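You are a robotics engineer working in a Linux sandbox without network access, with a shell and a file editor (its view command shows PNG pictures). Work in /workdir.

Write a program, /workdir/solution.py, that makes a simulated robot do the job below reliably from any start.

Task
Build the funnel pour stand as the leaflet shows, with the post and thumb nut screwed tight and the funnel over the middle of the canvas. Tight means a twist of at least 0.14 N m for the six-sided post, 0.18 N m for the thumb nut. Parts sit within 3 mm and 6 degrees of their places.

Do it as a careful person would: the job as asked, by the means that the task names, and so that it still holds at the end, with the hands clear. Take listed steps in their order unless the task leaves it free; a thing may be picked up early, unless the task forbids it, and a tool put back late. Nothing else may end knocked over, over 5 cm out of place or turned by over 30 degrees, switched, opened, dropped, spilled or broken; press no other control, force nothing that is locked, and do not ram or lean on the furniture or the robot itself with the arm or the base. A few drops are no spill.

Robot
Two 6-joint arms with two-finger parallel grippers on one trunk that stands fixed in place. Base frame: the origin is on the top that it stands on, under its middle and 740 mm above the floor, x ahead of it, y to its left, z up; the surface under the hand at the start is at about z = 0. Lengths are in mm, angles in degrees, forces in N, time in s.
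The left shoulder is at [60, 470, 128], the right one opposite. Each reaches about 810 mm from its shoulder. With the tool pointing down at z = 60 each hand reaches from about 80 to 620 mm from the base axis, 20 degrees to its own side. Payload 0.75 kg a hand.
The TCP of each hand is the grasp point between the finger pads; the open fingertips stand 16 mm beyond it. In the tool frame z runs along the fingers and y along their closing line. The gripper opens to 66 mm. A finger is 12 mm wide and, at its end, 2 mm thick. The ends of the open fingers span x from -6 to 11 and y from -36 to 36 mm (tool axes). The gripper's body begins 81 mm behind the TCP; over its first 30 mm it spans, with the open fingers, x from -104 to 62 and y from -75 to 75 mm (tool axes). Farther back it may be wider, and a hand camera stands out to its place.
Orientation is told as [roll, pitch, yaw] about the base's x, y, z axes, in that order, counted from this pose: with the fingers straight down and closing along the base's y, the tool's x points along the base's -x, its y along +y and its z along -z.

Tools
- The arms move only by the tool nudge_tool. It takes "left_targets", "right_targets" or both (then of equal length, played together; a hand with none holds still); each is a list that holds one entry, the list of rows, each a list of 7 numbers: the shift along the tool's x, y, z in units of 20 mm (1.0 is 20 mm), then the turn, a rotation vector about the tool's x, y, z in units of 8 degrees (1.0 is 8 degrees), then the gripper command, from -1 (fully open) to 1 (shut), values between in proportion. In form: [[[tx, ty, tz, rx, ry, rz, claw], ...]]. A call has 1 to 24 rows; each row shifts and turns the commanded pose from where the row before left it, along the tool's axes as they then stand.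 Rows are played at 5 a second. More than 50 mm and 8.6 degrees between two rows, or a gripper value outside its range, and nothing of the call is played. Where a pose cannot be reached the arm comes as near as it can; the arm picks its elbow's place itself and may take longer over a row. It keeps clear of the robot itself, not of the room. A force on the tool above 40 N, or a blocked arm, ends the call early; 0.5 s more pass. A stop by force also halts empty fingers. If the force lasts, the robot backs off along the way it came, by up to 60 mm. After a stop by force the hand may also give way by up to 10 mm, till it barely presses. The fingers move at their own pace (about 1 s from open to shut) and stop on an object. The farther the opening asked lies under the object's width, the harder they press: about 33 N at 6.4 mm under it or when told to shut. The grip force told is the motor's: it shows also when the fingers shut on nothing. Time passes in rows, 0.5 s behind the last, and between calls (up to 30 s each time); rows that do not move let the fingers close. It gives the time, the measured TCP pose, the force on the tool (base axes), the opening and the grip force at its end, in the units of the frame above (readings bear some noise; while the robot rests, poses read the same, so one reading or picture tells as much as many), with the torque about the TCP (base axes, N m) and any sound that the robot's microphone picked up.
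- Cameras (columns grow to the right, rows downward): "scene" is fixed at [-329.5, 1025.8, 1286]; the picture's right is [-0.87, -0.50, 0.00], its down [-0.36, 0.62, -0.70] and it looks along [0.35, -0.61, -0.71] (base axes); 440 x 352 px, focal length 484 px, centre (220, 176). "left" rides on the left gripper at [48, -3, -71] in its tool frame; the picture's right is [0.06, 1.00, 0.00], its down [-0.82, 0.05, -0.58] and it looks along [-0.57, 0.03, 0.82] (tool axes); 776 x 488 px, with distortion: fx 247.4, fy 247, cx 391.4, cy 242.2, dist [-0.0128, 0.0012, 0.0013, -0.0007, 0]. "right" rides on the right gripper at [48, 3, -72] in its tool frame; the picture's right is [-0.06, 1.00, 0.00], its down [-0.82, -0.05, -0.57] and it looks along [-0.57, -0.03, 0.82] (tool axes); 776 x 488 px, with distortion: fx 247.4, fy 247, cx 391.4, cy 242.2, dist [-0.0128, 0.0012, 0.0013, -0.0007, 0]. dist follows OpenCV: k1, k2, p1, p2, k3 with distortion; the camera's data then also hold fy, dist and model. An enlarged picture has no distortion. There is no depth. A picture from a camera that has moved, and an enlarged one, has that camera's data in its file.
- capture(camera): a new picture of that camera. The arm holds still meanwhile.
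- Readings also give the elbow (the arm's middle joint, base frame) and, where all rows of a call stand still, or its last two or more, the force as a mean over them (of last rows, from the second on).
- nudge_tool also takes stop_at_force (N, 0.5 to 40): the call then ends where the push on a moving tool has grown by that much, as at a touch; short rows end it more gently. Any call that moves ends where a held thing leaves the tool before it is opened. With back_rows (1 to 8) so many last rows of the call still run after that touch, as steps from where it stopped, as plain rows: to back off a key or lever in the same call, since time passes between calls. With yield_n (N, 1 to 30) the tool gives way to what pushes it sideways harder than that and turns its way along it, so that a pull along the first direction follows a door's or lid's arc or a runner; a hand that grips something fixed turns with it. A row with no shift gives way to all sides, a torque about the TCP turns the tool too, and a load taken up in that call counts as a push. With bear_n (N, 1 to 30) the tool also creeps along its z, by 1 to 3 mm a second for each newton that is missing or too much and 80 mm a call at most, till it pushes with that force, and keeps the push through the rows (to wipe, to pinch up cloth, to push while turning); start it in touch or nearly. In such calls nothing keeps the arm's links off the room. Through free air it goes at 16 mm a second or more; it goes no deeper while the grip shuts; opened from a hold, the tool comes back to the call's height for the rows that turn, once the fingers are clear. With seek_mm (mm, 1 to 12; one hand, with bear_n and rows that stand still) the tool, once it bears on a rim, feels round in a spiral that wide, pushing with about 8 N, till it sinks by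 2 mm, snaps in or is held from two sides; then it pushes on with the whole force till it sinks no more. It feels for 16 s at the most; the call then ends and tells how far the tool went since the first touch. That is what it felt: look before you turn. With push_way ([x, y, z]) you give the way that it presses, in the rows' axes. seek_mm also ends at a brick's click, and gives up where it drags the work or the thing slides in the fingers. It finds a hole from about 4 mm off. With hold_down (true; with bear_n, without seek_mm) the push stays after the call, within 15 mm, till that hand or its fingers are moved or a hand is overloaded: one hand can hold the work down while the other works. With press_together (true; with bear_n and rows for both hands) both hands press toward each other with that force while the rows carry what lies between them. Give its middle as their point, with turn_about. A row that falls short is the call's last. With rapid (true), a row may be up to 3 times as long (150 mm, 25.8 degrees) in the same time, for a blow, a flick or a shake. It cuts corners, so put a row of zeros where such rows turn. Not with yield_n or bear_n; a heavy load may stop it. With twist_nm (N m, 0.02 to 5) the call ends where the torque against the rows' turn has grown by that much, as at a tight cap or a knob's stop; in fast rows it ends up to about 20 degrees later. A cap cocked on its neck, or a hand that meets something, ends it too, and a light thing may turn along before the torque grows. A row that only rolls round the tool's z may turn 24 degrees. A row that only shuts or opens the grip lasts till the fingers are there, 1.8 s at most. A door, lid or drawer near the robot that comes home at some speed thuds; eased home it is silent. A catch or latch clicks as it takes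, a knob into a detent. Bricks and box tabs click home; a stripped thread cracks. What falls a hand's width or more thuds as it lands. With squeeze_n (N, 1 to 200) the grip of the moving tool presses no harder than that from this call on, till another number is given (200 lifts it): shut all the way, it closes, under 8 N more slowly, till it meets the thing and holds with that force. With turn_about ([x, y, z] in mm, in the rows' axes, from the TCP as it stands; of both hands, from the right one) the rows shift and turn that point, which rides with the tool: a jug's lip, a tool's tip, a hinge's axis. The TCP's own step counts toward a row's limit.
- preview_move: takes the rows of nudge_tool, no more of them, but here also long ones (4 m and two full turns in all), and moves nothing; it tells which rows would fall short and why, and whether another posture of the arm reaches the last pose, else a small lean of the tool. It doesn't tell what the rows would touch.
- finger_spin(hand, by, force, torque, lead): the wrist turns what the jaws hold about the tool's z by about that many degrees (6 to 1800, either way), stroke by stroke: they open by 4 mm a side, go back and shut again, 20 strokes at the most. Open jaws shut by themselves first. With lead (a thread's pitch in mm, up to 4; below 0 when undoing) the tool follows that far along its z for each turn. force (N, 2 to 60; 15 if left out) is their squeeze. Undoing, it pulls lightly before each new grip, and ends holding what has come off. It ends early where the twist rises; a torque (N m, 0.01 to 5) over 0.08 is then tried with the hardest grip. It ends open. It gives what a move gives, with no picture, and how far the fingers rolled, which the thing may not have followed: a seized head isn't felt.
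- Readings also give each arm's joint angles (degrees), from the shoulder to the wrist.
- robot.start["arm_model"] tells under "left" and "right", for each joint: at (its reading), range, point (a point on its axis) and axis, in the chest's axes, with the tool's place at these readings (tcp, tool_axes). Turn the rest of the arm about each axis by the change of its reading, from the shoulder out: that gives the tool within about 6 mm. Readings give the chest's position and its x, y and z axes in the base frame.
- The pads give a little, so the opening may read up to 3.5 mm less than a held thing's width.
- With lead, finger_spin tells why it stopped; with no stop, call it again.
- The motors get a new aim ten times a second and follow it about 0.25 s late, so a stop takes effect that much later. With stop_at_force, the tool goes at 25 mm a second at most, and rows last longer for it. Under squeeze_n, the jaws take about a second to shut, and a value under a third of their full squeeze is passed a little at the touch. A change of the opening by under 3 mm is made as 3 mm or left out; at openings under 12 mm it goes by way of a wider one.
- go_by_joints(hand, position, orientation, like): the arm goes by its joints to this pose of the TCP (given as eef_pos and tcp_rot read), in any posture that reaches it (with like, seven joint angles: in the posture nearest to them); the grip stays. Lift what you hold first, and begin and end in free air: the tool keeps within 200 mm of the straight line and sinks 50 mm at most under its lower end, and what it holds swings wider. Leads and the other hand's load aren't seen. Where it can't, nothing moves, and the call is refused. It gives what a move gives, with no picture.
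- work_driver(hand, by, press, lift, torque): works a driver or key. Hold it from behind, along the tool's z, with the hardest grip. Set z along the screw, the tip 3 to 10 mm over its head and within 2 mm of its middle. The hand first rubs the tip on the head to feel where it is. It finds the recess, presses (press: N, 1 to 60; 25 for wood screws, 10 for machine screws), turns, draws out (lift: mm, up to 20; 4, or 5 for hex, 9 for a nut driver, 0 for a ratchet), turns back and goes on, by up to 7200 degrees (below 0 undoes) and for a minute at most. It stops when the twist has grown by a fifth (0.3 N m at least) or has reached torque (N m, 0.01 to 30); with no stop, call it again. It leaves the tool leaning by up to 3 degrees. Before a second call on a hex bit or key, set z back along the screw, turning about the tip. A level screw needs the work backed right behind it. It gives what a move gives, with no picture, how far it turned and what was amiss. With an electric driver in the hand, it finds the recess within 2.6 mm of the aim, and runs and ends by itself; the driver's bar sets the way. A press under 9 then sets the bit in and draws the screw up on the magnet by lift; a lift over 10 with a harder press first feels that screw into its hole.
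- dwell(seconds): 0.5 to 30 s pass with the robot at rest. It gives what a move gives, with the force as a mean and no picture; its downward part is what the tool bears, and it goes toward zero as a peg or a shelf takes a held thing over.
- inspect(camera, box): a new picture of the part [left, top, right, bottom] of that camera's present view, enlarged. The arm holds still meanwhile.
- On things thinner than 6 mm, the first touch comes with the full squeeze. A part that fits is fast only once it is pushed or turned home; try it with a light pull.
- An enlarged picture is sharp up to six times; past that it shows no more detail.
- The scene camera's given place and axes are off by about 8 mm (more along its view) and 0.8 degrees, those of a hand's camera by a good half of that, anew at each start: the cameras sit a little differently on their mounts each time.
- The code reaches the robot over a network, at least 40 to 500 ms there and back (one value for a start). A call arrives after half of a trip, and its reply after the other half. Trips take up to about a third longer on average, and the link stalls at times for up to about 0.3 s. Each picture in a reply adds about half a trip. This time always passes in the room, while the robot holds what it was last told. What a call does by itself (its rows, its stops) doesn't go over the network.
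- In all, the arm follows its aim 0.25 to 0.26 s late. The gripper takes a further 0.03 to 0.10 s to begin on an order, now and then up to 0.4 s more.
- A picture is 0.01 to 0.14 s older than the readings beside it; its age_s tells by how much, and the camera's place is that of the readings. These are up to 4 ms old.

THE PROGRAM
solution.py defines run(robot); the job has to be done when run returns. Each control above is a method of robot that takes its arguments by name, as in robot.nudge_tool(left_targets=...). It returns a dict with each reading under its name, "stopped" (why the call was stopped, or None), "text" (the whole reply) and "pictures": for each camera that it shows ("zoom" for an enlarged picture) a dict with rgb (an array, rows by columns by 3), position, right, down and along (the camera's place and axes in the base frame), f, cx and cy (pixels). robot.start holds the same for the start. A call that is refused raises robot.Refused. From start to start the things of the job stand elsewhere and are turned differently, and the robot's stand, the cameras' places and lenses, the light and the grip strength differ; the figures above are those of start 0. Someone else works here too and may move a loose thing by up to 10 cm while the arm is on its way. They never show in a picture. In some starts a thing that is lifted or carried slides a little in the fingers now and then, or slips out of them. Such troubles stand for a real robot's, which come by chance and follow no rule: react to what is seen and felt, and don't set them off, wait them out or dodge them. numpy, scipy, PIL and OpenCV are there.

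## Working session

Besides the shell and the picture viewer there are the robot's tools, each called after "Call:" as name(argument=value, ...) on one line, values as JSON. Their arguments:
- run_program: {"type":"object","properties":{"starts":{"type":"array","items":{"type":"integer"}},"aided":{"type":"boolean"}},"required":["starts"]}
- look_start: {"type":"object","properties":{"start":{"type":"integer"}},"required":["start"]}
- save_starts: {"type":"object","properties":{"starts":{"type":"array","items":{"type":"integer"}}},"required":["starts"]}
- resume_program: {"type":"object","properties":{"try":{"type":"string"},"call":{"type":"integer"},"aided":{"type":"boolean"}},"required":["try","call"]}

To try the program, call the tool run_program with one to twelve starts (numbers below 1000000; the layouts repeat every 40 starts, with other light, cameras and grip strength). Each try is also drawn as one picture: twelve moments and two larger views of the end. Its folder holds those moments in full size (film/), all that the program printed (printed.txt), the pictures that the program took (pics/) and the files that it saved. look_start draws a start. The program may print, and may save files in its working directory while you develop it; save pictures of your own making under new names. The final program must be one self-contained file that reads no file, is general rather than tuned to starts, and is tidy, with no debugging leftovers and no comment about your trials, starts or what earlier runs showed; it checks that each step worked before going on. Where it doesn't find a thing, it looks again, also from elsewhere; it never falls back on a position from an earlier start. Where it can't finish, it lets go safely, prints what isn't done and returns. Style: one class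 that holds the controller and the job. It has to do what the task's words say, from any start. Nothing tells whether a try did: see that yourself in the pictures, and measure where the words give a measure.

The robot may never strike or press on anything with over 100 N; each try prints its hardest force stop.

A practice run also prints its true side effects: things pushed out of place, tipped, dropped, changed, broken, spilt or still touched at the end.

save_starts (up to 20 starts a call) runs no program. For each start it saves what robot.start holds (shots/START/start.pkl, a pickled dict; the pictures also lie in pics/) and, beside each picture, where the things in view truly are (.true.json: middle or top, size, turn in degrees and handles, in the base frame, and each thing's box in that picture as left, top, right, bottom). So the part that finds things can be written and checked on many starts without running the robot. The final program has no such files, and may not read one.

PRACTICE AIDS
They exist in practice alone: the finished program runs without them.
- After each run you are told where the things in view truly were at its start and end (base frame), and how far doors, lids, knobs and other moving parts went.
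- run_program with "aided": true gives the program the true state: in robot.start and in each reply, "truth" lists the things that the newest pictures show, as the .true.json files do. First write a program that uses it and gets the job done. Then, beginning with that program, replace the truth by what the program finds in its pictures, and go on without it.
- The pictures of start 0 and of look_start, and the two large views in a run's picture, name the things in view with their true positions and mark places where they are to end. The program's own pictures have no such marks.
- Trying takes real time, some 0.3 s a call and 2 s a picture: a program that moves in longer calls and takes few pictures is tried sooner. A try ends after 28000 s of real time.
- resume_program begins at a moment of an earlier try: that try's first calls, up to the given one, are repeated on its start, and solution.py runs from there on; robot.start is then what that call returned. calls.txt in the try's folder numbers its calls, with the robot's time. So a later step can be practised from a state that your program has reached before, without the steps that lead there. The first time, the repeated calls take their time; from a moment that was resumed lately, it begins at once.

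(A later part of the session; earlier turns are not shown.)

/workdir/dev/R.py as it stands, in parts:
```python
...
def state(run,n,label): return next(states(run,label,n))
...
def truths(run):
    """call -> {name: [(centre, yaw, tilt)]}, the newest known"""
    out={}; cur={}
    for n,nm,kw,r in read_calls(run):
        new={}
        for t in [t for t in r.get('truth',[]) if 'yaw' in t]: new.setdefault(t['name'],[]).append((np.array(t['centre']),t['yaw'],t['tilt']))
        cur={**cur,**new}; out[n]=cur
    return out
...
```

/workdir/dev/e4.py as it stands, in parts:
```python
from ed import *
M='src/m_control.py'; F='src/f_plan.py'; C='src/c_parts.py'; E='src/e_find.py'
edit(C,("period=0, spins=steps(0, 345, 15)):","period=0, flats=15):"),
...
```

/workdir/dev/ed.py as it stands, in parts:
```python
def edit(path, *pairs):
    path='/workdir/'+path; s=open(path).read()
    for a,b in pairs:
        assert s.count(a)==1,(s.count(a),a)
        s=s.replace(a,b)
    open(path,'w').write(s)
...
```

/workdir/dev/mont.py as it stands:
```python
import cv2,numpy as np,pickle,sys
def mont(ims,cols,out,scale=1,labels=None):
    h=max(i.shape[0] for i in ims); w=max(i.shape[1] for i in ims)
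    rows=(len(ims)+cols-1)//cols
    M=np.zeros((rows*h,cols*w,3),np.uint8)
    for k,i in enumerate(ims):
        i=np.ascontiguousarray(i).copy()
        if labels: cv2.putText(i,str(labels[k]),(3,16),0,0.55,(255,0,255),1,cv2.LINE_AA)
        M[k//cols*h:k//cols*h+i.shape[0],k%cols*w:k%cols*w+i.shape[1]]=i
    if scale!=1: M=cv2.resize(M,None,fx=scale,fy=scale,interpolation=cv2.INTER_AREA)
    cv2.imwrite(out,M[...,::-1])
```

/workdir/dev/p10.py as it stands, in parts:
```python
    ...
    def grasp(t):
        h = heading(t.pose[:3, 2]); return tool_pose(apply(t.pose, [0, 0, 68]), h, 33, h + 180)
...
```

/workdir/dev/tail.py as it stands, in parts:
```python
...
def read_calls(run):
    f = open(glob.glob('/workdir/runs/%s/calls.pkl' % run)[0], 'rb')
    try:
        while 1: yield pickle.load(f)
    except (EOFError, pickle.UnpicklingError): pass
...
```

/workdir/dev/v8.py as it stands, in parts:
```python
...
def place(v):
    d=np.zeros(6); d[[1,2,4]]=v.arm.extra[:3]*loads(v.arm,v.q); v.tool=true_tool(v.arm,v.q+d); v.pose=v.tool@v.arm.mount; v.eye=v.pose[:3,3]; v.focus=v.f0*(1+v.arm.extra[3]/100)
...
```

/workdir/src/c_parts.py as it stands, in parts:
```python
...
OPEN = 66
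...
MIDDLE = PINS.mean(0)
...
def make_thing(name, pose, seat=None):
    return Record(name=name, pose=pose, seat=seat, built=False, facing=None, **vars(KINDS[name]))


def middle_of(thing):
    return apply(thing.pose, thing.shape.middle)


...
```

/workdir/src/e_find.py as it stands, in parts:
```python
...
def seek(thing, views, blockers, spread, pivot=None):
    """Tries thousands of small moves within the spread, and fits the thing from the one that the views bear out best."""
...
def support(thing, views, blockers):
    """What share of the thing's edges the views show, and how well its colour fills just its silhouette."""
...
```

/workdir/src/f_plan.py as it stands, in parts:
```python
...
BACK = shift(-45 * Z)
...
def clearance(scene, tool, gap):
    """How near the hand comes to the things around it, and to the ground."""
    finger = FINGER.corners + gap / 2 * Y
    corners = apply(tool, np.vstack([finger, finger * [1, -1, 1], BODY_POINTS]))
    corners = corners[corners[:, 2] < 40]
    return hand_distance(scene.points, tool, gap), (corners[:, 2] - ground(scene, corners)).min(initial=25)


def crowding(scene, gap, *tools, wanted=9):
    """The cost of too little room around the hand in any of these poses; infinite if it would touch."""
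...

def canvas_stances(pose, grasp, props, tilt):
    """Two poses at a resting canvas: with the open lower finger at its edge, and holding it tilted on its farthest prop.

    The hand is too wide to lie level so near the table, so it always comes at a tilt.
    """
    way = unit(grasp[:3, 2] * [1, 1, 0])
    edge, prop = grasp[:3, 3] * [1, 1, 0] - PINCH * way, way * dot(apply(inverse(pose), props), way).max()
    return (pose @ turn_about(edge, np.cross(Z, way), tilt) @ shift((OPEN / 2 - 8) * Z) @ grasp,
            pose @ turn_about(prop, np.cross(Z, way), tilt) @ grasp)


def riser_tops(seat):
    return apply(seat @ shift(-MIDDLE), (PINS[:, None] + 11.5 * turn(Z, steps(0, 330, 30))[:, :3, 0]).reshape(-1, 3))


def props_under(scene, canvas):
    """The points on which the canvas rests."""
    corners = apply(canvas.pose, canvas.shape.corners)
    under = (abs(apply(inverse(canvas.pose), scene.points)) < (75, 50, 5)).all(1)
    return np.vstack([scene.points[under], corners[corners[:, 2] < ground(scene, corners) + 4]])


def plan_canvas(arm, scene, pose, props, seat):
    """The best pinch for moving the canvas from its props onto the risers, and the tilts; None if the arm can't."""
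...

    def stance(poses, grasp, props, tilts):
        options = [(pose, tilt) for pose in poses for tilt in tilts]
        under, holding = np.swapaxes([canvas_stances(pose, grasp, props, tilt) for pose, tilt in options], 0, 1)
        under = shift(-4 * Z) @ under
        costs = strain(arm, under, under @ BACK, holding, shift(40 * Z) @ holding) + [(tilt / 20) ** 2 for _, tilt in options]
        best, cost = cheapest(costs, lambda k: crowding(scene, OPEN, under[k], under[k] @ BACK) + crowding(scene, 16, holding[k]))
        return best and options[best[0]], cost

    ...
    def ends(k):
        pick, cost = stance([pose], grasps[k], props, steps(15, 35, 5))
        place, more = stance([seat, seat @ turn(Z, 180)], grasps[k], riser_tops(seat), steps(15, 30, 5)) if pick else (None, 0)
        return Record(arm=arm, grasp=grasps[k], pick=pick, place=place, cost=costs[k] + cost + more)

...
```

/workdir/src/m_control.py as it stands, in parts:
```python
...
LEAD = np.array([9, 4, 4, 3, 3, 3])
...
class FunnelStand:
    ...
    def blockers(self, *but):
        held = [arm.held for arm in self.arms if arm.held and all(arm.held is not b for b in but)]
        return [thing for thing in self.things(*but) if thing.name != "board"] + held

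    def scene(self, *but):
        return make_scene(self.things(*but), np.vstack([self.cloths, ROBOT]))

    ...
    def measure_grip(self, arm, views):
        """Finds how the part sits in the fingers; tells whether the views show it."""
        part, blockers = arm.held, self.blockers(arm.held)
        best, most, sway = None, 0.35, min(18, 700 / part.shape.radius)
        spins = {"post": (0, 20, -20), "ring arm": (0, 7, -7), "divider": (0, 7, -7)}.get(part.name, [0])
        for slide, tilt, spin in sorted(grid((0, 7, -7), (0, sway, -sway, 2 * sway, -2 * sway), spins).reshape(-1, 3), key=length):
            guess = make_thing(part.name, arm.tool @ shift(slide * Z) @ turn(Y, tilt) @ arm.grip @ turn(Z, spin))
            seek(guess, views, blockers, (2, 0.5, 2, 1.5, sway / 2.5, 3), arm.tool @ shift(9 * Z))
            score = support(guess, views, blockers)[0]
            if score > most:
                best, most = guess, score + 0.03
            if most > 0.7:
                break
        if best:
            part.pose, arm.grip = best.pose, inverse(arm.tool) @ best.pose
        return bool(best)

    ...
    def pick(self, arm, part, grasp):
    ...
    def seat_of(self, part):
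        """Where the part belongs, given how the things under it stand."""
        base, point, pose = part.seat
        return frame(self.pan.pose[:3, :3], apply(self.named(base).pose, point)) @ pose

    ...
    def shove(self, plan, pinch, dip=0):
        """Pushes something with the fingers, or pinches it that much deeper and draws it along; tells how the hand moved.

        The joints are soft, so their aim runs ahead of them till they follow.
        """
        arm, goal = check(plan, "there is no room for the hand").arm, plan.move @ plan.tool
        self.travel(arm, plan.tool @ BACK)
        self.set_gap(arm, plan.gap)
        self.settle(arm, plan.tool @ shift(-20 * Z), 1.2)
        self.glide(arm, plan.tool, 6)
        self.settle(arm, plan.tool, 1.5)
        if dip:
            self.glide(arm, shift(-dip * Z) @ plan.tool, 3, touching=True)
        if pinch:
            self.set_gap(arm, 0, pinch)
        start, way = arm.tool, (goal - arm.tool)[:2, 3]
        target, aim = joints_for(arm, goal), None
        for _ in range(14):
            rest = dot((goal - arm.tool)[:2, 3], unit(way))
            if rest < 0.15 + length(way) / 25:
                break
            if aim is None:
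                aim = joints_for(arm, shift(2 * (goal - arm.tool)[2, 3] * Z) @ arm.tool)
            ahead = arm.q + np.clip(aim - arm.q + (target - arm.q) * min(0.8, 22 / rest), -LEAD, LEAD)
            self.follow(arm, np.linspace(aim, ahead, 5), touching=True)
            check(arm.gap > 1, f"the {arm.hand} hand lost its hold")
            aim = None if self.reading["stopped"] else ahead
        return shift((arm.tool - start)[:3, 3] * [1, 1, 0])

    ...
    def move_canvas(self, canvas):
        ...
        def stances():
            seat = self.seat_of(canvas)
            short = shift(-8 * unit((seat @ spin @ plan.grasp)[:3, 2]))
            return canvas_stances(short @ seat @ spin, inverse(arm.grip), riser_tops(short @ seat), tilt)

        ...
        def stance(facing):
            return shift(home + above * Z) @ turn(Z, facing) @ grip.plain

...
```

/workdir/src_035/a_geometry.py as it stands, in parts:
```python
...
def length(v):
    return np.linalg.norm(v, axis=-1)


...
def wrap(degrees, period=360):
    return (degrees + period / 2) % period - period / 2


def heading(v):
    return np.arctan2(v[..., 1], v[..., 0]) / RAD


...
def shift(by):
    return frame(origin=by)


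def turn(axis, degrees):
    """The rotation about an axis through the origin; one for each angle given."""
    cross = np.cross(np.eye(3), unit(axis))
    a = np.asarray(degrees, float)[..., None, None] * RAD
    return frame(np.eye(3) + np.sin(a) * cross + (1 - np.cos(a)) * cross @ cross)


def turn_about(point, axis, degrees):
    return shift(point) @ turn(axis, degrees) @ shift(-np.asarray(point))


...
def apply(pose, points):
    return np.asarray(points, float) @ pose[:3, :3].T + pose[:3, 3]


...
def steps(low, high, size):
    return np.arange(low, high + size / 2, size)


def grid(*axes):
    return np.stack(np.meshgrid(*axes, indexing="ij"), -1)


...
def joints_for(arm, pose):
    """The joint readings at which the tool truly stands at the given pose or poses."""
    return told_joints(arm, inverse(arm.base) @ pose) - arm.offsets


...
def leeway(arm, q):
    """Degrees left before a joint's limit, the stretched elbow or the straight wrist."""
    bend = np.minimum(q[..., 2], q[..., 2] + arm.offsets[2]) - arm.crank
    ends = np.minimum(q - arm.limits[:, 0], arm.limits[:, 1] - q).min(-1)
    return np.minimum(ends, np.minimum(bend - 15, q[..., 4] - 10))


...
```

View /workdir/pics/a.png

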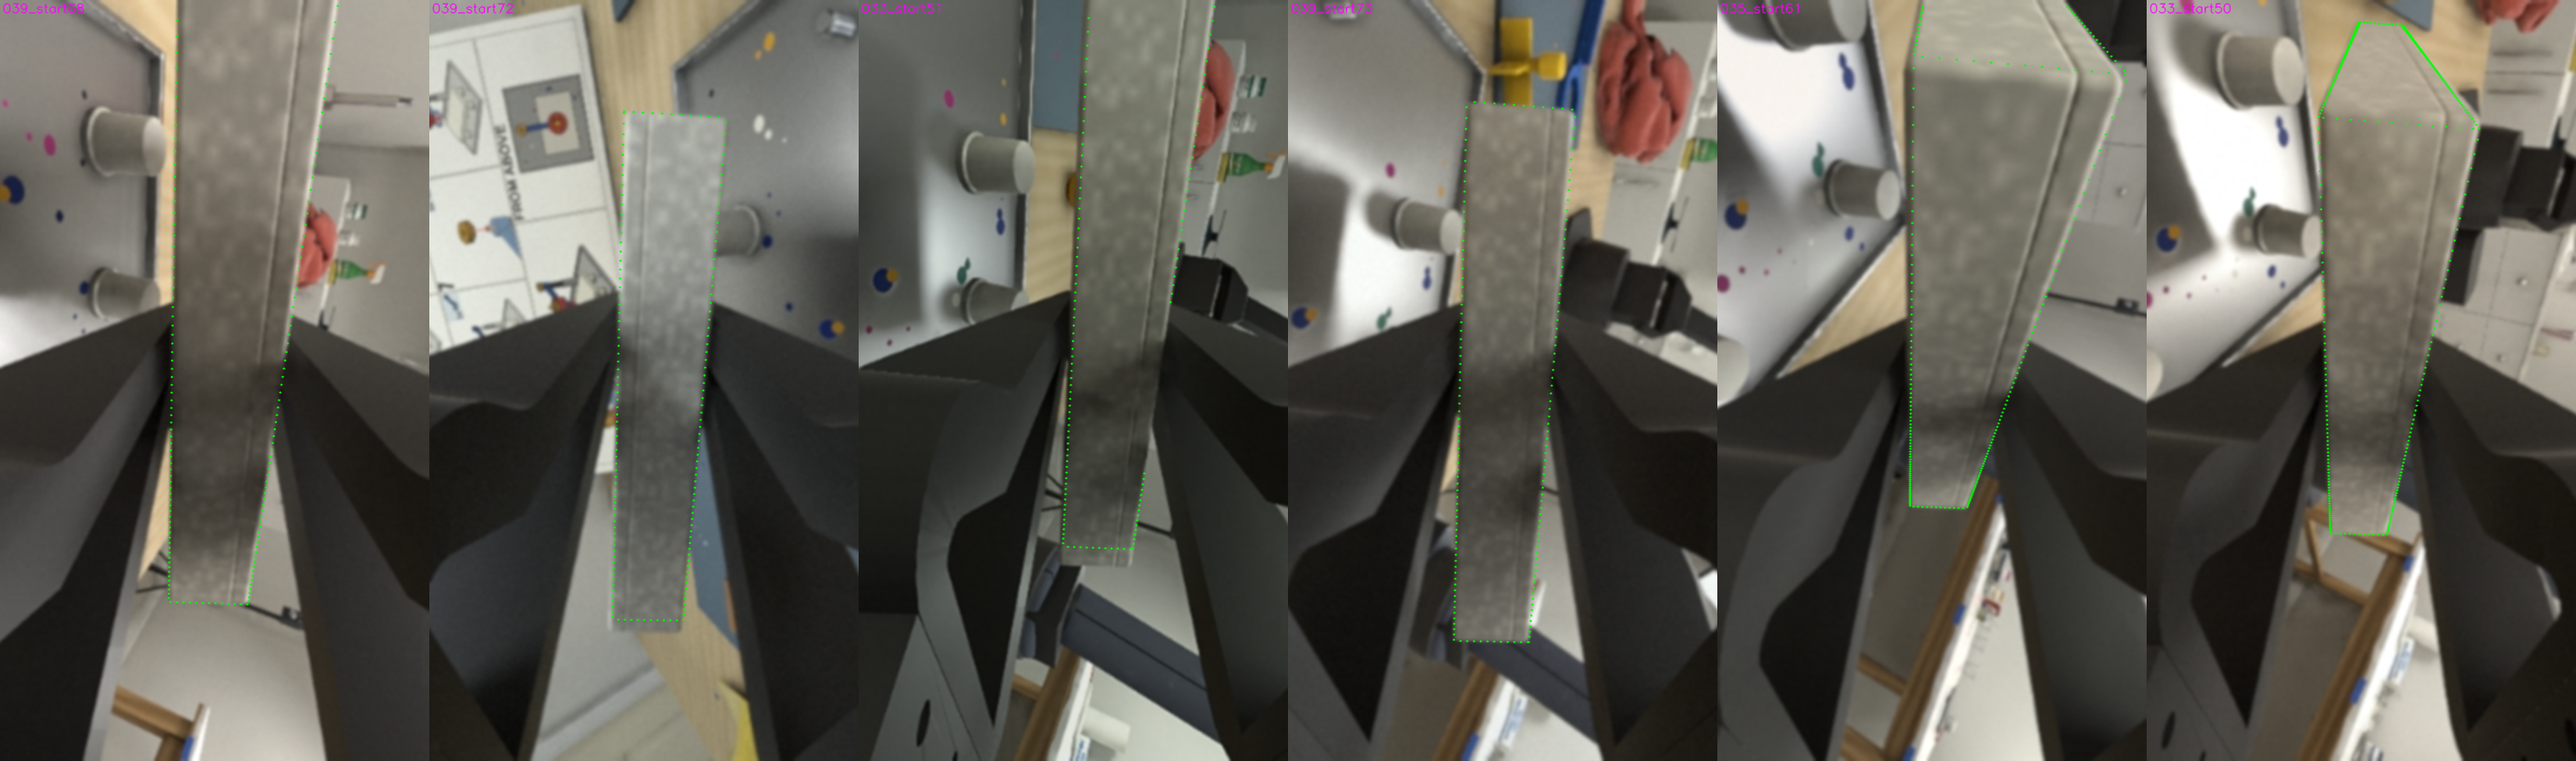

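```bash
cd /workdir/dev; cat > t5.py <<'E'
from R import *
import glob,os,re,pickle
sol.log=lambda *a:None
def mg(arm,views,b,spread,starts,bias,enough):
    best,most=None,0.35
    for slide,tilt in starts:
        g=make_thing('canvas',arm.tool@shift(slide*Z)@turn(Y,tilt)@arm.grip)
        seek(g,views,b,spread,arm.tool@shift(9*Z)); s=support(g,views,b)[0]
        if s>most: best,most=g,s+bias
        if most>enough: break
    return best,most-bias
E=[]
for run in sorted(map(os.path.basename,glob.glob('/workdir/runs/03[3589]_*'))):
    L=open('/workdir/runs/%s/out.txt'%run).read().splitlines()
    i=[k for k,l in enumerate(L) if 'move_canvas' in l][0]; n=int([l for l in L[i:] if 'measure_grip' in l][0][1:5])
    T=truths(run)
    J,(a,k)=state(run,n,'measure_grip'); arm,views=a; c=arm.held; seat=J.seat_of(c); b=J.blockers(c)
    pc,py,_=T[n]['drip pan'][0]; tseat=pc*[1,1,0]+apply(turn(Z,py),MIDDLE*[1,1,0])+46*Z; off=tseat-apply(seat,8*Z)
    tc,ty,tt=T[n]['small canvas'][0]
    out=['%.1f'%length(middle_of(c)+off-tc)]; e=[length(middle_of(c)+off-tc)]
    S=sorted(grid((0,7,-7),(0,7.7,-7.7,15,-15)).reshape(-1,2),key=length)
    for spread,starts,bias,enough in (((2,.5,2,1.5,3,3),S[:1],0,0),((2.5,.7,2.5,.7,2,.7),S[:1],0,0),((2.5,.7,2.5,.7,2,.7),S,.1,.65),((4,.7,4,.7,3,.7),S,.1,.65)):
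        g,s=mg(arm,views,b,spread,starts,bias,enough); e.append(length(middle_of(g or c)+off-tc)); out.append('%4.1f %.2f'%(e[-1],s))
    print(run,' | '.join(out)); E.append(e)
print(np.mean(E,0),np.max(E,0))
E
python3 t5.py; cat > t6.py <<'E'
from R import *
sol.log=lambda *a:None
for run,n in (('039_start72',304),('039_start69',0),('033_start48',0)):
    J,(a,k)=state(run,n,'move_canvas'); c=a[0]; sc=J.scene(c); props=props_under(sc,c); seat=J.seat_of(c)
    for arm in J.arms[:1]:
        p=plan_canvas(arm,sc,c.pose,props,seat)
        print(run,p.cost,p.pick[1],p.place[1],p.grasp[:3,3],heading(p.grasp[:3,2]))
        for t in (15,20,25,30):
            u,h=canvas_stances(p.place[0],p.grasp,riser_tops(seat),t); u=shift(-4*Z)@u
            print('  ',t,'lee under',leeway(arm,joints_for(arm,u)).round(),leeway(arm,joints_for(arm,u@BACK)).round(),'hold',leeway(arm,joints_for(arm,h)).round(),'crowd',crowding(sc,OPEN,u,u@BACK),crowding(sc,16,h),np.array(clearance(sc,u,OPEN)),np.array(clearance(sc,u@BACK,OPEN)),joints_for(arm,u))
E
python3 t6.py
```

```text
033_start44 3.0 |  3.7 0.76 |  1.5 0.73 |  1.5 0.73 |  1.5 0.73
033_start45 4.0 |  2.3 0.69 |  2.3 0.69 |  2.3 0.69 |  0.9 0.62
033_start46 6.1 |  1.5 0.79 |  1.4 0.79 |  1.4 0.79 |  1.3 0.71
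033_start47 8.2 |  1.6 0.83 |  1.7 0.81 |  1.7 0.81 |  1.6 0.83
033_start48 3.4 |  1.4 0.64 |  2.1 0.71 |  2.1 0.71 |  2.1 0.71
033_start49 2.7 |  1.4 0.78 |  2.5 0.72 |  2.5 0.72 |  2.5 0.73
033_start50 5.7 |  2.3 0.59 |  2.2 0.59 |  2.2 0.59 |  2.2 0.59
033_start51 2.0 |  3.3 0.51 |  5.6 0.71 |  5.6 0.71 |  5.3 0.73
035_start54 1.8 |  0.7 0.73 |  0.7 0.73 |  0.7 0.73 |  1.8 0.67
035_start55 2.3 |  1.5 0.80 |  1.5 0.80 |  1.5 0.80 |  1.5 0.81
035_start56 1.3 |  1.3 0.83 |  1.3 0.83 |  1.3 0.83 |  1.3 0.75
035_start57 5.7 |  1.1 0.81 |  1.0 0.75 |  1.0 0.75 |  0.9 0.69
035_start59 1.0 |  1.6 0.74 |  1.6 0.73 |  1.6 0.73 |  1.0 0.73
035_start60 1.5 |  1.4 0.82 |  2.3 0.76 |  2.3 0.76 |  2.1 0.77
035_start61 3.1 |  3.7 0.71 |  3.6 0.72 |  3.6 0.72 |  3.6 0.72
035_start62 3.5 |  1.9 0.68 |  0.7 0.67 |  0.7 0.67 |  1.8 0.68
038_start63 2.4 |  1.3 0.85 |  1.3 0.78 |  1.3 0.78 |  1.3 0.78
038_start65 1.8 |  0.6 0.73 |  0.7 0.73 |  0.7 0.73 |  0.6 0.73
038_start66 2.3 |  1.5 0.57 |  1.5 0.59 |  1.5 0.59 |  3.5 0.68
038_start67 4.5 |  1.5 0.78 |  1.5 0.78 |  1.5 0.78 |  1.5 0.78
039_start68 2.8 |  1.4 0.62 |  1.6 0.70 |  1.6 0.70 |  1.0 0.64
039_start69 2.7 |  2.2 0.69 |  1.7 0.61 |  1.7 0.61 |  1.8 0.63
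039_start70 1.4 |  0.9 0.75 |  0.8 0.75 |  0.8 0.75 |  1.5 0.70
039_start71 3.7 |  2.9 0.79 |  2.9 0.80 |  2.9 0.80 |  2.9 0.80
039_start72 5.3 |  7.7 0.58 |  4.0 0.60 |  4.0 0.60 |  9.6 0.58
039_start73 3.4 |  3.8 0.68 |  1.6 0.65 |  1.6 0.65 |  1.5 0.65
[3.3 2.1 1.9 1.9 2.2] [8.2 7.7 5.6 5.6 9.6]
039_start72 9.603191736384282 35.0 30.0 [-63.7  -4.1   8. ] -20.0
   15 lee under 39.0 42.0 hold 41.0 crowd inf inf [1.  8.5] [-4.  22.3] [-94.1  31.4 112.8  98.   67.  129.7]
   20 lee under 41.0 40.0 hold 35.0 crowd inf 0 [ 1.  11.8] [-3.4 25. ] [-93.1  29.5 112.2  94.   62.3 134. ]
   25 lee under 36.0 35.0 hold 27.0 crowd inf 0 [ 3.4 10.9] [ 0.8 25. ] [-91.9  27.9 111.3  89.4  57.9 139. ]
   30 lee under 30.0 29.0 hold 18.0 crowd 0.3801793684770897 0 [7.6 8.8] [ 7.2 25. ] [-90.5  26.5 110.1  84.   54.  144.7]
039_start69 15.440172369987476 35.0 30.0 [-63.7   4.1   8. ] 20.0
   15 lee under 6.0 3.0 hold 8.0 crowd 6.68945957751876 0 [1.2 8.6] [ 3.5 22.4] [-50.9  63.7  44.7 -68.4  99.6  20.4]
   20 lee under 8.0 6.0 hold 11.0 crowd 2.230514475466491 0 [ 4.5 11.9] [12.4 25. ] [-51.6  61.5  46.2 -64.   97.3  20.1]
   25 lee under 11.0 8.0 hold 14.0 crowd 0.2893296076290224 0 [ 7.4 11.2] [20.5 25. ] [-52.4  59.5  47.5 -59.7  95.   19.6]
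   30 lee under 12.0 11.0 hold 17.0 crowd 0.3258862377756739 0 [7.3 9.1] [22. 25.] [-53.4  57.6  48.6 -55.4  92.8  18.7]
033_start48 14.060304236732426 30.0 30.0 [-64.6  -6.    8. ] -29.999999999999996
   15 lee under 40.0 44.0 hold 43.0 crowd inf 1.1359244595799012 [2.5 8.5] [-5.  22.2] [-90.8  29.6 114.5  97.1  63.9 126. ]
   20 lee under 42.0 43.0 hold 39.0 crowd inf 0 [ 2.8 11.8] [-3.9 25. ] [-89.7  27.7 113.7  92.9  58.8 130.7]
   25 lee under 39.0 37.0 hold 30.0 crowd inf 0 [ 3.2 11. ] [-1.3 25. ] [-88.5  26.2 112.6  87.8  54.2 136.3]
   30 lee under 32.0 30.0 hold 20.0 crowd 3.7190940337400464 0 [3.2 8.8] [ 6.4 25. ] [-87.2  25.  111.1  81.6  50.  142.9]
```

```bash
cd /workdir/dev; cat > e1.py <<'E'
from ed import *
edit('src/f_plan.py',
('''def canvas_stances(pose, grasp, props, tilt):
    """Two poses at a resting canvas: with the open lower finger at its edge, and holding it tilted on its farthest prop.

    The hand is too wide to lie level so near the table, so it always comes at a tilt.
    """
''','''def canvas_stances(pose, grasp, props, tilt, laying=False):
    """Two poses at a resting canvas: with the open lower finger at its edge, and holding it tilted on its farthest prop.

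    The hand is too wide to lie level so near the table, so it comes at a tilt. Let go at a steep one, the canvas would slide.
    """
'''),
('''turn_about(prop, np.cross(Z, way), tilt) @ grasp)''','''turn_about(prop, np.cross(Z, way), min(tilt, 20) if laying else tilt) @ grasp)'''),
('''    def stance(poses, grasp, props, tilts):
        options = [(pose, tilt) for pose in poses for tilt in tilts]
        under, holding = np.swapaxes([canvas_stances(pose, grasp, props, tilt) for pose, tilt in options], 0, 1)
''','''    def stance(poses, grasp, props, laying):
        options = [(pose, tilt) for pose in poses for tilt in steps(15, 30 if laying else 35, 5)]
        under, holding = np.swapaxes([canvas_stances(pose, grasp, props, tilt, laying) for pose, tilt in options], 0, 1)
'''),
('''props, steps(15, 35, 5))''','''props, False)'''),
('''riser_tops(seat), steps(15, 30, 5))''','''riser_tops(seat), True)'''))
edit('src/m_control.py',
('''riser_tops(short @ seat), tilt)''','''riser_tops(short @ seat), tilt, True)'''),
('''        best, most, sway = None, 0.35, min(18, 700 / part.shape.radius)
''','''        best, most, sway = None, 0.35, min(18, 700 / part.shape.radius)
        spread, lead = ((2.5, 0.7, 2.5, 0.7, 2, 0.7), 0.1) if part.name == "canvas" else ((2, 0.5, 2, 1.5, sway / 2.5, 3), 0.03)
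'''),
('''seek(guess, views, blockers, (2, 0.5, 2, 1.5, sway / 2.5, 3), arm.tool''','''seek(guess, views, blockers, spread, arm.tool'''),
('''best, most = guess, score + 0.03''','''best, most = guess, score + lead'''),
('''            if rest < 0.15 + length(way) / 25:
''','''            if rest < 0.15 + length(way) / 25 or not pinch and (arm.tool - goal)[2, 3] > 7:
'''),
('''            ahead = arm.q + np.clip(aim - arm.q + (target - arm.q) * min(0.8, 22 / rest), -LEAD, LEAD)
''','''            share = min(0.8, 22 / rest, 1 / abs((target - arm.q) / LEAD).max())
            ahead = arm.q + np.clip(aim - arm.q + (target - arm.q) * share, -LEAD, LEAD)
'''))
E
python3 e1.py; ./lg 039_start68 57 110; ./lg 039_start73 57 110; python3 c.py 039_start73 60 80 left;  python3 c.py 039_start73 60 80 right | tail -14; ./lg 039_start68 830 1115 | grep -E "ring_offset|= (left|right)|gauge"
```

```text
#57     find canvas [328.5 191.3  42. ] t0 h95 0.84/0.77 
#57     find funnel [ 383.8 -277.6    7.2] t1 h1 0.64/0.64 
#57     find ring arm [ 399.4 -397.2    6.1] t0 h-179 0.70/0.85 
#57     find divider [ 275.9 -254.     6.1] t0 h149 0.74/0.65 
#57     find nut [ 263.3 -333.7    9.1] t30 h-123 0.43/0.85 
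#57     find sleeve [ 464.4 -349.4    6.5] t0 h14 0.75/0.57 
#57   = pan [386.3 -91.6   0. ] t0 h92 | board [ 368.9 -352.3    0. ] t0 h1 | board [368.4 195.    0. ] t0 h5 | leaflet [644.1 -63.8   0. ] t0 h2 erro
#57   STEP 2
#57   place_pan
#57     plan_pan_place [251.3 -59.6   0. ] t0 h102 
#57     shove 200.0 3.0
#75     = right from [276.7 -54.6  26. ] lean 0>-88 by [-90.1   8.1   0. ] got [-88.8   8.4   0. ] 
#82     plan_pan_place [264.4 -45.7  -0.6] t0 h95 
#82     shove 200.0 3.0
#97     = left from [200.2  22.5  25.4] lean 0>38 by [-35.  32.  -0.] got [-34.3  31.5   0. ] 
#105    plan_pan_place [266.5 -43.8  -0.7] t0 h96 
#105  STEP 3
#105  install riser
#57     find canvas [325.  226.1  42.2] t0 h90 0.79/0.63 
#57     find funnel [ 387.7 -217.     7.2] t1 h2 0.63/0.68 (5s)
#57     find ring arm [ 380.2 -383.9    6.2] t1 h157 0.67/0.81 
#57     find divider [ 296.3 -199.1    6.4] t0 h-166 0.72/0.63 (3s)
#57     find nut [ 247.6 -260.8    6.7] t12 h67 0.51/0.57 
#57     find sleeve [ 467.2 -303.6    6.5] t1 h6 0.65/0.56 
#57   = pan [367.  -37.9   0. ] t0 h-91 | board [ 364.3 -305.5    0. ] t0 h-0 | board [365.1 226.1   0. ] t0 h-0 | leaflet [634.1 -33.4   0. ] t0 h-2 
#57   STEP 2
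#57   place_pan
#57     plan_pan_place [227.  -17.9   0. ] t0 h-111 
#57     shove 200.0 3.0
#77       STOP stopped in row 5 (left hand): the arm was blocked; the commanded pose is now the measured 
#77     = left from [258.5 -36.1  26. ] lean 0>-91 by [-82.9  35.2   0. ] got [-79.3  33.7   0. ] 
#85     plan_pan_place [222.1 -19.4  -0.6] t0 h-108 
#85     shove 200.0 3.0
#94       STOP stopped in row 5 (right hand): the force on the tool passed its limit at 40 N (the reading
#99     = right from [394.5 -35.3  25. ] lean 0>171 by [-69.4 -18.4   0. ] got [-66.  -19.8   0. ] 
#107    plan_pan_place [221.8 -17.8  -0.5] t0 h-109 
#107  STEP 3
#107  install riser
60 nudge 2 d [0. 0. 0.] pos [259.  -42.   66.8] yaw -90.3 F [-0.3  2.9  1.8] T [28. 14. -1.] gap 23.7 
61 nudge 3 d [  1.    3.7 -27.4] pos [258.9 -41.1  46.2] yaw -90.5 F [ 0.7 -3.8  5.9] T [24. 26.  2.] gap 23.7 
62 nudge 2 d [ 1.5 -0.6 15.8] pos [259.1 -39.8  44.4] yaw -90.2 F [  8.7 -24.   -0.8] T [34.  0.  2.] gap 23.7 
63 nudge 5 d [ -0.5   2.7 -35.2] pos [259.2 -39.2  25.9] yaw -90.1 F [ 1.4 -3.2  4.1] T [33. -2. -5.] gap 23.7 
64 nudge 3 d [ 0.6 -1.6 -0.6] pos [259.  -39.   24.7] yaw -90.1 F [-7.5 19.6  3.5] T [-31.  -6.   3.] gap 23.7 
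65 nudge 2 d [0. 0. 0.] pos [259.4 -38.7  24.7] yaw -90.3 F [-7.3 17.5  4.6] T [-40.  -6.  -3.] gap 3.9 
66 nudge 5 d [-20.9  -1.9  24.7] pos [257.7 -34.2  25.2] yaw -91.6 F [ 15.8 -29.9  -9.5] T [20. 37.  5.] gap 3.9 
67 nudge 5 d [-20.3   1.5   3.9] pos [252.8 -25.4  25.8] yaw -93.7 F [ 19.2 -28.7 -13.5] T [ 25.  25. -10.] gap 3.9 
68 nudge 5 d [-21.9   4.5  -0.6] pos [240.1 -18.5  26.7] yaw -95.2 F [ 19.1 -20.9 -13.2] T [-27. -20.  -9.] gap 3.9 
69 nudge 5 d [-22.3   4.   -1.1] pos [223.1 -12.5  27.9] yaw -96.6 F [ 18.2 -22.5 -13. ] T [-4.  2.  6.] gap 3.9 
70 nudge 5 d [-22.6   3.1  -1.8] pos [207.3  -9.9  28.7] yaw -97.7 F [ 19.1 -21.2 -10.4] T [-7. -7. 36.] gap 3.9 
71 nudge 5 d [-22.3   3.7  -3.1] pos [189.1  -5.9  29.7] yaw -99.9 F [ 17.7 -18.8  -8.6] T [  5. -13.  36.] gap 4.1 
72 nudge 5 d [-9.8  1.  -3.5] pos [181.3  -5.5  30. ] yaw -101.4 F [ 20.7 -19.1  -6.2] T [15. -9. 37.] gap 4.6 
73 nudge 5 d [ -3.4   3.4 -16.5] pos [180.8  -5.3  30.1] yaw -101.6 F [17.9 -9.6  8.6] T [23. 11. 52.] gap 4.6 
74 nudge 5 d [-3.2  0.4 -3.7] pos [180.6  -5.3  30. ] yaw -102.6 F [18.9 -9.3 10.1] T [22.  4. 46.] gap 4.6 
75 nudge 5 d [-2.7  0.8 -2.6] pos [180.6  -5.3  30.1] yaw -102.7 F [18.8 -4.5 11.3] T [ 3.  9. 47.] gap 4.6 
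76 nudge 5 d [-3.4  1.4 -4.5] pos [180.6  -5.4  29.5] yaw -102.7 F [16.9  5.1 12. ] T [-31.   1.  39.] gap 4.8 
77 nudge 5 d [-2.7 -0.1 -3.1] pos [180.4  -5.2  28.3] yaw -101.4 F [-1.1  2.8 -1.9] T [-22. -12.  21.] gap 4.4 stopped in row 5 (left hand): the arm was blocked; the commanded pose is now the measured one
78 nudge 2 d [-0.  0. -0.] pos [180.5  -5.2  28.3] yaw -101.4 F [-0.7  1.2 -1.5] T [-22. -13.  20.] gap 4.4 
79 nudge 2 d [0. 0. 0.] pos [180.9  -5.1  28.3] yaw -102.7 F [ 1.7 -4.1  0.3] T [27. 18.  4.] gap 65.8 
80 nudge 7 d [ 0.9 -3.  56.5] pos [181.1  -4.   72.7] yaw -102.6 F [ 0.6 -0.5 -8. ] T [-27.  -9.  -3.] gap 65.8 
67 nudge 1 d [0. 0. 0.] pos [ 207.6 -351.6  260.5] yaw 4.3 F [-1.3 -1.2 -1.1] T [-5. 13. -1.] gap 66.0 
68 nudge 1 d [0. 0. 0.] pos [ 207.7 -351.6  260.5] yaw 4.3 F [-1.4 -1.4 -0.5] T [-7. 10.  2.] gap 66.0 
69 nudge 1 d [0. 0. 0.] pos [ 207.8 -351.5  260.6] yaw 4.3 F [-1.  -1.6 -0.6] T [ 0. 10. -3.] gap 66.0 
70 nudge 1 d [0. 0. 0.] pos [ 207.8 -351.5  260.6] yaw 4.3 F [ 0.1 -0.2 -1.3] T [-6. 13.  1.] gap 66.0 
71 nudge 1 d [0. 0. 0.] pos [ 207.8 -351.5  260.7] yaw 4.3 F [-1.8 -0.4 -1.3] T [ 0. 11.  0.] gap 66.0 
72 nudge 1 d [0. 0. 0.] pos [ 207.9 -351.6  260.6] yaw 4.3 F [-1.5 -1.3 -0.4] T [3. 5. 2.] gap 66.0 
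73 nudge 1 d [0. 0. 0.] pos [ 207.9 -351.6  260.6] yaw 4.3 F [-1.  -0.5 -0.3] T [-2.  9.  0.] gap 66.0 
74 nudge 1 d [0. 0. 0.] pos [ 208.  -351.6  260.6] yaw 4.3 F [-0.7 -0.5 -0.2] T [-3.  7. -4.] gap 66.0 
75 nudge 1 d [0. 0. 0.] pos [ 208.  -351.6  260.6] yaw 4.3 F [-0.6 -1.3 -0.4] T [-1.  7.  0.] gap 66.0 
76 nudge 1 d [0. 0. 0.] pos [ 208.  -351.5  260.6] yaw 4.3 F [-0.4 -1.1 -0.6] T [-1.  9.  2.] gap 66.0 
77 nudge 1 d [0. 0. 0.] pos [ 208.  -351.5  260.7] yaw 4.3 F [-1.2 -0.6  0.2] T [ 3.  7. -4.] gap 66.0 stopped in row 5 (left hand): the arm was blocked; the commanded pose is now the measured one
78 nudge 1 d [0. 0. 0.] pos [ 208.1 -351.5  260.7] yaw 4.3 F [-1.4 -1.1  0.5] T [ 3.  4. -2.] gap 66.0 
79 nudge 1 d [0. 0. 0.] pos [ 208.1 -351.5  260.7] yaw 4.3 F [-0.4 -0.4 -0.5] T [-3.  6.  4.] gap 66.0 
80 nudge 1 d [0. 0. 0.] pos [ 208.1 -351.5  260.7] yaw 4.3 F [-0.2 -0.3 -0.3] T [-1.  5. -1.] gap 66.0 
#832  = right from [287.2 -32.  144.5] lean 0>-14 by [  1.8 -10.2   0. ] got [ 1.3 -9.3  0. ] 
#862  gauge ring arm [ -1.3   0.9  -0.3 -11.2] 0.81 
#862  ring_offset -3.84 
#873  = right from [289.7 -49.6 144.5] lean 0>-68 by [-3.4 21.4  0. ] got [-2.8 20.8 -0. ] 
#899  gauge ring arm [-1.5  1.1 -0.4 -1.6] 0.83 
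#899  ring_offset 5.80 
#910  = right from [286.9 -31.8 144.4] lean 0>9 by [ 1.5 -7.7  0. ] got [ 1.4 -7.8  0. ] 
#931  gauge ring arm [-1.5  0.9 -0.2 -6.5] 0.83 
#931  ring_offset 0.87 
#1027   gauge canvas [ 0.3  1.1  0.8 -0.7] 0.78 
#1031 gauge ring arm [-0.9  0.8 -0.9 -4.2] | funnel [  -1.     0.2    1.6 -176.7] 0.66 
#1031 ring_offset 2.73 
#1040 = right from [289.1 -36.2 158.8] lean 0>170 by [ 0.8 -4.9  0. ] got [ 0.5 -5.1  0. ] 
#1065 gauge ring arm [-1.3  0.8 -0.8 -7.1] | funnel [  -1.1    1.1    1.9 -178.9] 0.60 
#1065 ring_offset -0.26 
```

```bash
cd /workdir/dev; cat > t7.py <<'E'
from R import *
import glob,os,re
for run in sorted(map(os.path.basename,glob.glob('/workdir/runs/03[359]_*'))):
    L=open('/workdir/runs/%s/out.txt'%run).read().splitlines(); T=truths(run)
    offs=[(int(l[1:5]),l.split()[-1]) for l in L if 'ring_offset' in l]
    if not offs: continue
    s13=[int(l[1:5]) for l in L if 'STEP 13' in l]; s15=[int(l[1:5]) for l in L if 'STEP 15' in l]
    if not s15: continue
    def ang(n): 
        t=T[n]; py=t['drip pan'][0][1]; return np.array([wrap(t[k][0][1]-py) for k in ('six-sided post','ring arm','thumb nut')])
    a=ang(s13[0]); 
    print(run[4:],' '.join(('|' if n>s13[0] else '')+o for n,o in offs),'   post/ring/nut change 13->15',wrap(ang(s15[0])-a),'->end',wrap(ang(max(T))-a))
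E
python3 t7.py; ./lg 039_start68 700 1010 | grep -vE "find|track_pan|refit"
```

```text
start45 6.87 -0.02 |0.41    post/ring/nut change 13->15 [0. 0. 0.] ->end [0. 0. 0.]
start47 5.95 -0.17 |-0.31    post/ring/nut change 13->15 [0. 0. 0.] ->end [0. 0. 0.]
start48 5.64 -0.16 |0.87    post/ring/nut change 13->15 [0. 0. 0.] ->end [0. 0. 0.]
start49 6.97 0.76 0.57 |0.12    post/ring/nut change 13->15 [0. 0. 0.] ->end [0. 0. 0.]
start51 7.52 1.40 0.92 1.14 1.14 -0.50 |-0.91 |7.02 |0.72    post/ring/nut change 13->15 [0. 0. 0.] ->end [2. 2. 0.]
start54 6.65 0.65 |1.07 |0.09    post/ring/nut change 13->15 [0. 0. 0.] ->end [0. 0. 0.]
start55 7.77 -1.02 7.02 0.52 |-0.31    post/ring/nut change 13->15 [0. 0. 0.] ->end [0. 0. 0.]
start56 8.53 0.09 |2.04 |-0.88    post/ring/nut change 13->15 [0. 1. 1.] ->end [ 0. -1. -1.]
start57 5.90 0.97 -0.14 |-0.21    post/ring/nut change 13->15 [0. 0. 0.] ->end [0. 0. 0.]
start59 3.50 0.29 |-0.14    post/ring/nut change 13->15 [0. 0. 0.] ->end [0. 0. 0.]
start60 6.36 0.24 |0.35    post/ring/nut change 13->15 [0. 0. 0.] ->end [0. 0. 0.]
start61 3.57 0.64 |1.15 |-0.08    post/ring/nut change 13->15 [0. 0. 0.] ->end [ 0.  0. -1.]
start62 6.93 -0.43 |-0.02    post/ring/nut change 13->15 [ 0. -1.  0.] ->end [ 0. -1.  0.]
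start68 -4.02 5.67 -3.84 5.80 0.87 |2.73 |-0.26    post/ring/nut change 13->15 [2. 3. 2.] ->end [-1.  0. -1.]
start69 4.50 0.12 |0.31    post/ring/nut change 13->15 [0. 0. 0.] ->end [0. 0. 0.]
start70 6.44 0.39 |0.04    post/ring/nut change 13->15 [0. 0. 0.] ->end [0. 0. 0.]
start71 8.39 0.50 |0.71    post/ring/nut change 13->15 [0. 0. 0.] ->end [0. 0. 0.]
start73 5.97 1.19 -0.28 |-0.13    post/ring/nut change 13->15 [0. 0. 0.] ->end [0. 0. 0.]
#700    on_seat True [1.9 1.8 7. ] 
#700  tighten nut
#773    STOP stopped in row 14 (right hand): the torque grew by the amount asked; the commanded pose is
#776    snug True q5 2 T 0.30 F[ 0.6 -0.1 -0.8] gap 26.9 
#788  STEP 12
#792  gauge ring arm [ -0.9   0.8  -0.6 -11.5] 0.84 
#792  ring_offset -4.02 
#792  shove 15.0
#799  = right from [290.4 -49.4 144.3] lean 0>-62 by [-3.4 21.7  0. ] got [-2.5 23.4 -0. ] 
#802  tighten nut
#816    snug True q5 -130 T 0.29 F[ 1.4  3.4 -4.9] gap 28.5 
#824  gauge ring arm [-1.5  1.1 -0.4 -1.7] 0.83 
#824  ring_offset 5.67 
#824  shove 15.0
#832  = right from [287.2 -32.  144.5] lean 0>-14 by [  1.8 -10.2   0. ] got [ 1.3 -9.3  0. ] 
#835  tighten nut
#854    snug True q5 -125 T 0.32 F[ 3.2 11.9  0.6] gap 27.5 
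#862  gauge ring arm [ -1.3   0.9  -0.3 -11.2] 0.81 
#862  ring_offset -3.84 
#862  shove 15.0
#873  = right from [289.7 -49.6 144.5] lean 0>-68 by [-3.4 21.4  0. ] got [-2.8 20.8 -0. ] 
#876  tighten nut
#891    snug True q5 -121 T 0.31 F[ 1.5  2.4 -1.7] gap 29.1 
#899  gauge ring arm [-1.5  1.1 -0.4 -1.6] 0.83 
#899  ring_offset 5.80 
#899  shove 15.0
#910  = right from [286.9 -31.8 144.4] lean 0>9 by [ 1.5 -7.7  0. ] got [ 1.4 -7.8  0. ] 
#913  tighten nut
#923    snug True q5 -121 T 0.32 F[ 3.5  5.7 -0.2] gap 28.5 
#931  gauge ring arm [-1.5  0.9 -0.2 -6.5] 0.83 
#931  ring_offset 0.87 
#931  STEP 13
#931  install funnel
#939    plan_move right 2.4 pick [ 361.7 -321.7   40.4] lean 47>-98 place [287.2 -42.6 153. ] lean 23>52  
#949    insert right funnel
#954      measure_grip in tool [24.5  1.  63.3] axis [-39.3  -0.5 -92. ] h147 0.84 
#954      track_base [184.2 -55.4 127.5] t0 h9 0.78 
#963      feel_down True foot [-0.7 -1.1 20.6] 
#965      lower True miss [-1.3  2.9  1.2] F[-0.4  1.8  7.3] gap 55.0 
#976    on_seat True [ 2.7  1.  -0.1] 
#976  STEP 14
#976  install divider
#984    plan_move right 0.0 pick [ 275.  -252.7   51.4] lean 0>-93 place [287.8 -37.6 182.1] lean 0>171  
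#995    insert right divider
#1000     measure_grip in tool [-1.1  0.8 43.9] axis [   0.9    0.1 -100. ] h149 0.82 
#1000     track_base [287.7 -36.6  85.5] t0 h-80 0.64 
#1010     feel_down True foot [ 1.1 -0.6 16.7] 
```

```bash
cd /workdir/dev; cat > t8.py <<'E'
from R import *
import sys
run,lo,hi=sys.argv[1],int(sys.argv[2]),int(sys.argv[3]); T=truths(run); last=None
for n,nm,kw,r in read_calls(run):
    if lo<=n<=hi and 'right_wrist_torque' in r:
        t=T[n]; py=t['drip pan'][0][1]; a=[wrap(t[k][0][1]-py) for k in ('six-sided post','ring arm','thumb nut')]
        if a!=last or (r['right_finger_gap']<32 and len(sys.argv)>4): print(n,'pan',py,'post/ring/nut',*a,'gap',r['right_finger_gap'],'Tz',r['right_wrist_torque'][2],'q',r['right_joint angles'][-1])
        last=a
E
python3 t8.py 039_start68 770 1115; echo; python3 t8.py 039_start68 470 492 v; grep -n "snug" ../runs/039_start68/out.txt | head -2
```

```text
770 pan 96.0 post/ring/nut -120.0 -3.0 164.0 gap 48.0 Tz 0.03 q -120.0
773 pan 96.0 post/ring/nut -120.0 -4.0 42.0 gap 27.2 Tz -0.25 q 1.4
776 pan 96.0 post/ring/nut -120.0 -4.0 41.0 gap 26.9 Tz 0.3 q 2.0
796 pan 96.0 post/ring/nut -120.0 -5.0 41.0 gap 55.0 Tz -0.01 q 56.6
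797 pan 96.0 post/ring/nut -116.0 1.0 45.0 gap 55.4 Tz 0.13 q 52.9
798 pan 96.0 post/ring/nut -111.0 6.0 50.0 gap 55.0 Tz 0.1 q 49.1
799 pan 96.0 post/ring/nut -109.0 8.0 52.0 gap 55.0 Tz -0.04 q 47.9
813 pan 96.0 post/ring/nut -110.0 8.0 51.0 gap 28.5 Tz 0.22 q -132.2
814 pan 96.0 post/ring/nut -111.0 7.0 50.0 gap 28.5 Tz 0.27 q -131.5
815 pan 96.0 post/ring/nut -111.0 7.0 49.0 gap 28.5 Tz 0.2 q -130.8
816 pan 96.0 post/ring/nut -111.0 6.0 49.0 gap 28.5 Tz 0.29 q -130.2
830 pan 96.0 post/ring/nut -112.0 5.0 48.0 gap 55.0 Tz -0.01 q 47.6
831 pan 96.0 post/ring/nut -116.0 2.0 45.0 gap 55.0 Tz 0.04 q 50.2
832 pan 96.0 post/ring/nut -117.0 0.0 43.0 gap 55.0 Tz 0.12 q 51.9
848 pan 96.0 post/ring/nut -117.0 -1.0 42.0 gap 27.5 Tz 0.23 q -129.0
849 pan 96.0 post/ring/nut -118.0 -1.0 42.0 gap 27.5 Tz 0.25 q -128.3
850 pan 96.0 post/ring/nut -118.0 -2.0 41.0 gap 27.5 Tz 0.27 q -127.7
851 pan 96.0 post/ring/nut -119.0 -2.0 40.0 gap 27.5 Tz 0.24 q -127.0
853 pan 96.0 post/ring/nut -120.0 -3.0 39.0 gap 27.5 Tz 0.26 q -125.3
854 pan 96.0 post/ring/nut -120.0 -3.0 38.0 gap 27.5 Tz 0.32 q -125.0
870 pan 96.0 post/ring/nut -120.0 -4.0 38.0 gap 55.0 Tz -0.05 q 56.1
871 pan 96.0 post/ring/nut -116.0 1.0 42.0 gap 55.4 Tz 0.13 q 52.5
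872 pan 96.0 post/ring/nut -115.0 5.0 46.0 gap 55.0 Tz 0.09 q 49.2
873 pan 96.0 post/ring/nut -113.0 8.0 48.0 gap 55.0 Tz 0.03 q 47.2
887 pan 96.0 post/ring/nut -113.0 7.0 47.0 gap 28.8 Tz 0.28 q -123.9
888 pan 96.0 post/ring/nut -114.0 7.0 47.0 gap 29.1 Tz 0.27 q -123.0
889 pan 96.0 post/ring/nut -114.0 7.0 46.0 gap 29.1 Tz 0.28 q -122.5
891 pan 96.0 post/ring/nut -114.0 6.0 45.0 gap 29.1 Tz 0.31 q -121.6
908 pan 96.0 post/ring/nut -117.0 4.0 43.0 gap 55.0 Tz 0.15 q 49.4
909 pan 96.0 post/ring/nut -118.0 2.0 42.0 gap 55.0 Tz 0.19 q 51.0
910 pan 96.0 post/ring/nut -118.0 2.0 41.0 gap 55.0 Tz 0.11 q 51.6
923 pan 96.0 post/ring/nut -118.0 1.0 41.0 gap 28.5 Tz 0.32 q -121.2
964 pan 96.0 post/ring/nut -118.0 2.0 41.0 gap 55.0 Tz -0.04 q 13.1
965 pan 96.0 post/ring/nut -116.0 4.0 43.0 gap 55.0 Tz -0.06 q 13.8
1039 pan 96.0 post/ring/nut -117.0 3.0 43.0 gap 54.4 Tz -0.05 q 51.6
1040 pan 96.0 post/ring/nut -118.0 2.0 41.0 gap 54.4 Tz 0.01 q 52.4
1041 pan 96.0 post/ring/nut -118.0 1.0 41.0 gap 54.4 Tz 0.0 q 52.4
1056 pan 96.0 post/ring/nut -119.0 1.0 40.0 gap 28.8 Tz 0.27 q -120.5

470 pan 95.0 post/ring/nut -136.0 175.0 -96.0 gap 48.3 Tz 0.04 q -98.6
475 pan 95.0 post/ring/nut -136.0 175.0 -96.0 gap 20.5 Tz 0.02 q -98.6
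476 pan 95.0 post/ring/nut -15.0 175.0 -96.0 gap 20.5 Tz 0.05 q 140.9
483 pan 95.0 post/ring/nut -17.0 175.0 -96.0 gap 20.5 Tz 0.02 q -97.8
484 pan 96.0 post/ring/nut 104.0 174.0 -97.0 gap 20.5 Tz 0.04 q 141.1
491 pan 96.0 post/ring/nut 103.0 174.0 -97.0 gap 20.5 Tz 0.05 q -97.7
492 pan 96.0 post/ring/nut -120.0 174.0 -97.0 gap 20.8 Tz -0.03 q 128.1
130:#494    snug True q5 128 T 0.39 F[ 1.7  3.2 -0.1] gap 20.5 
200:#776    snug True q5 2 T 0.30 F[ 0.6 -0.1 -0.8] gap 26.9 
```

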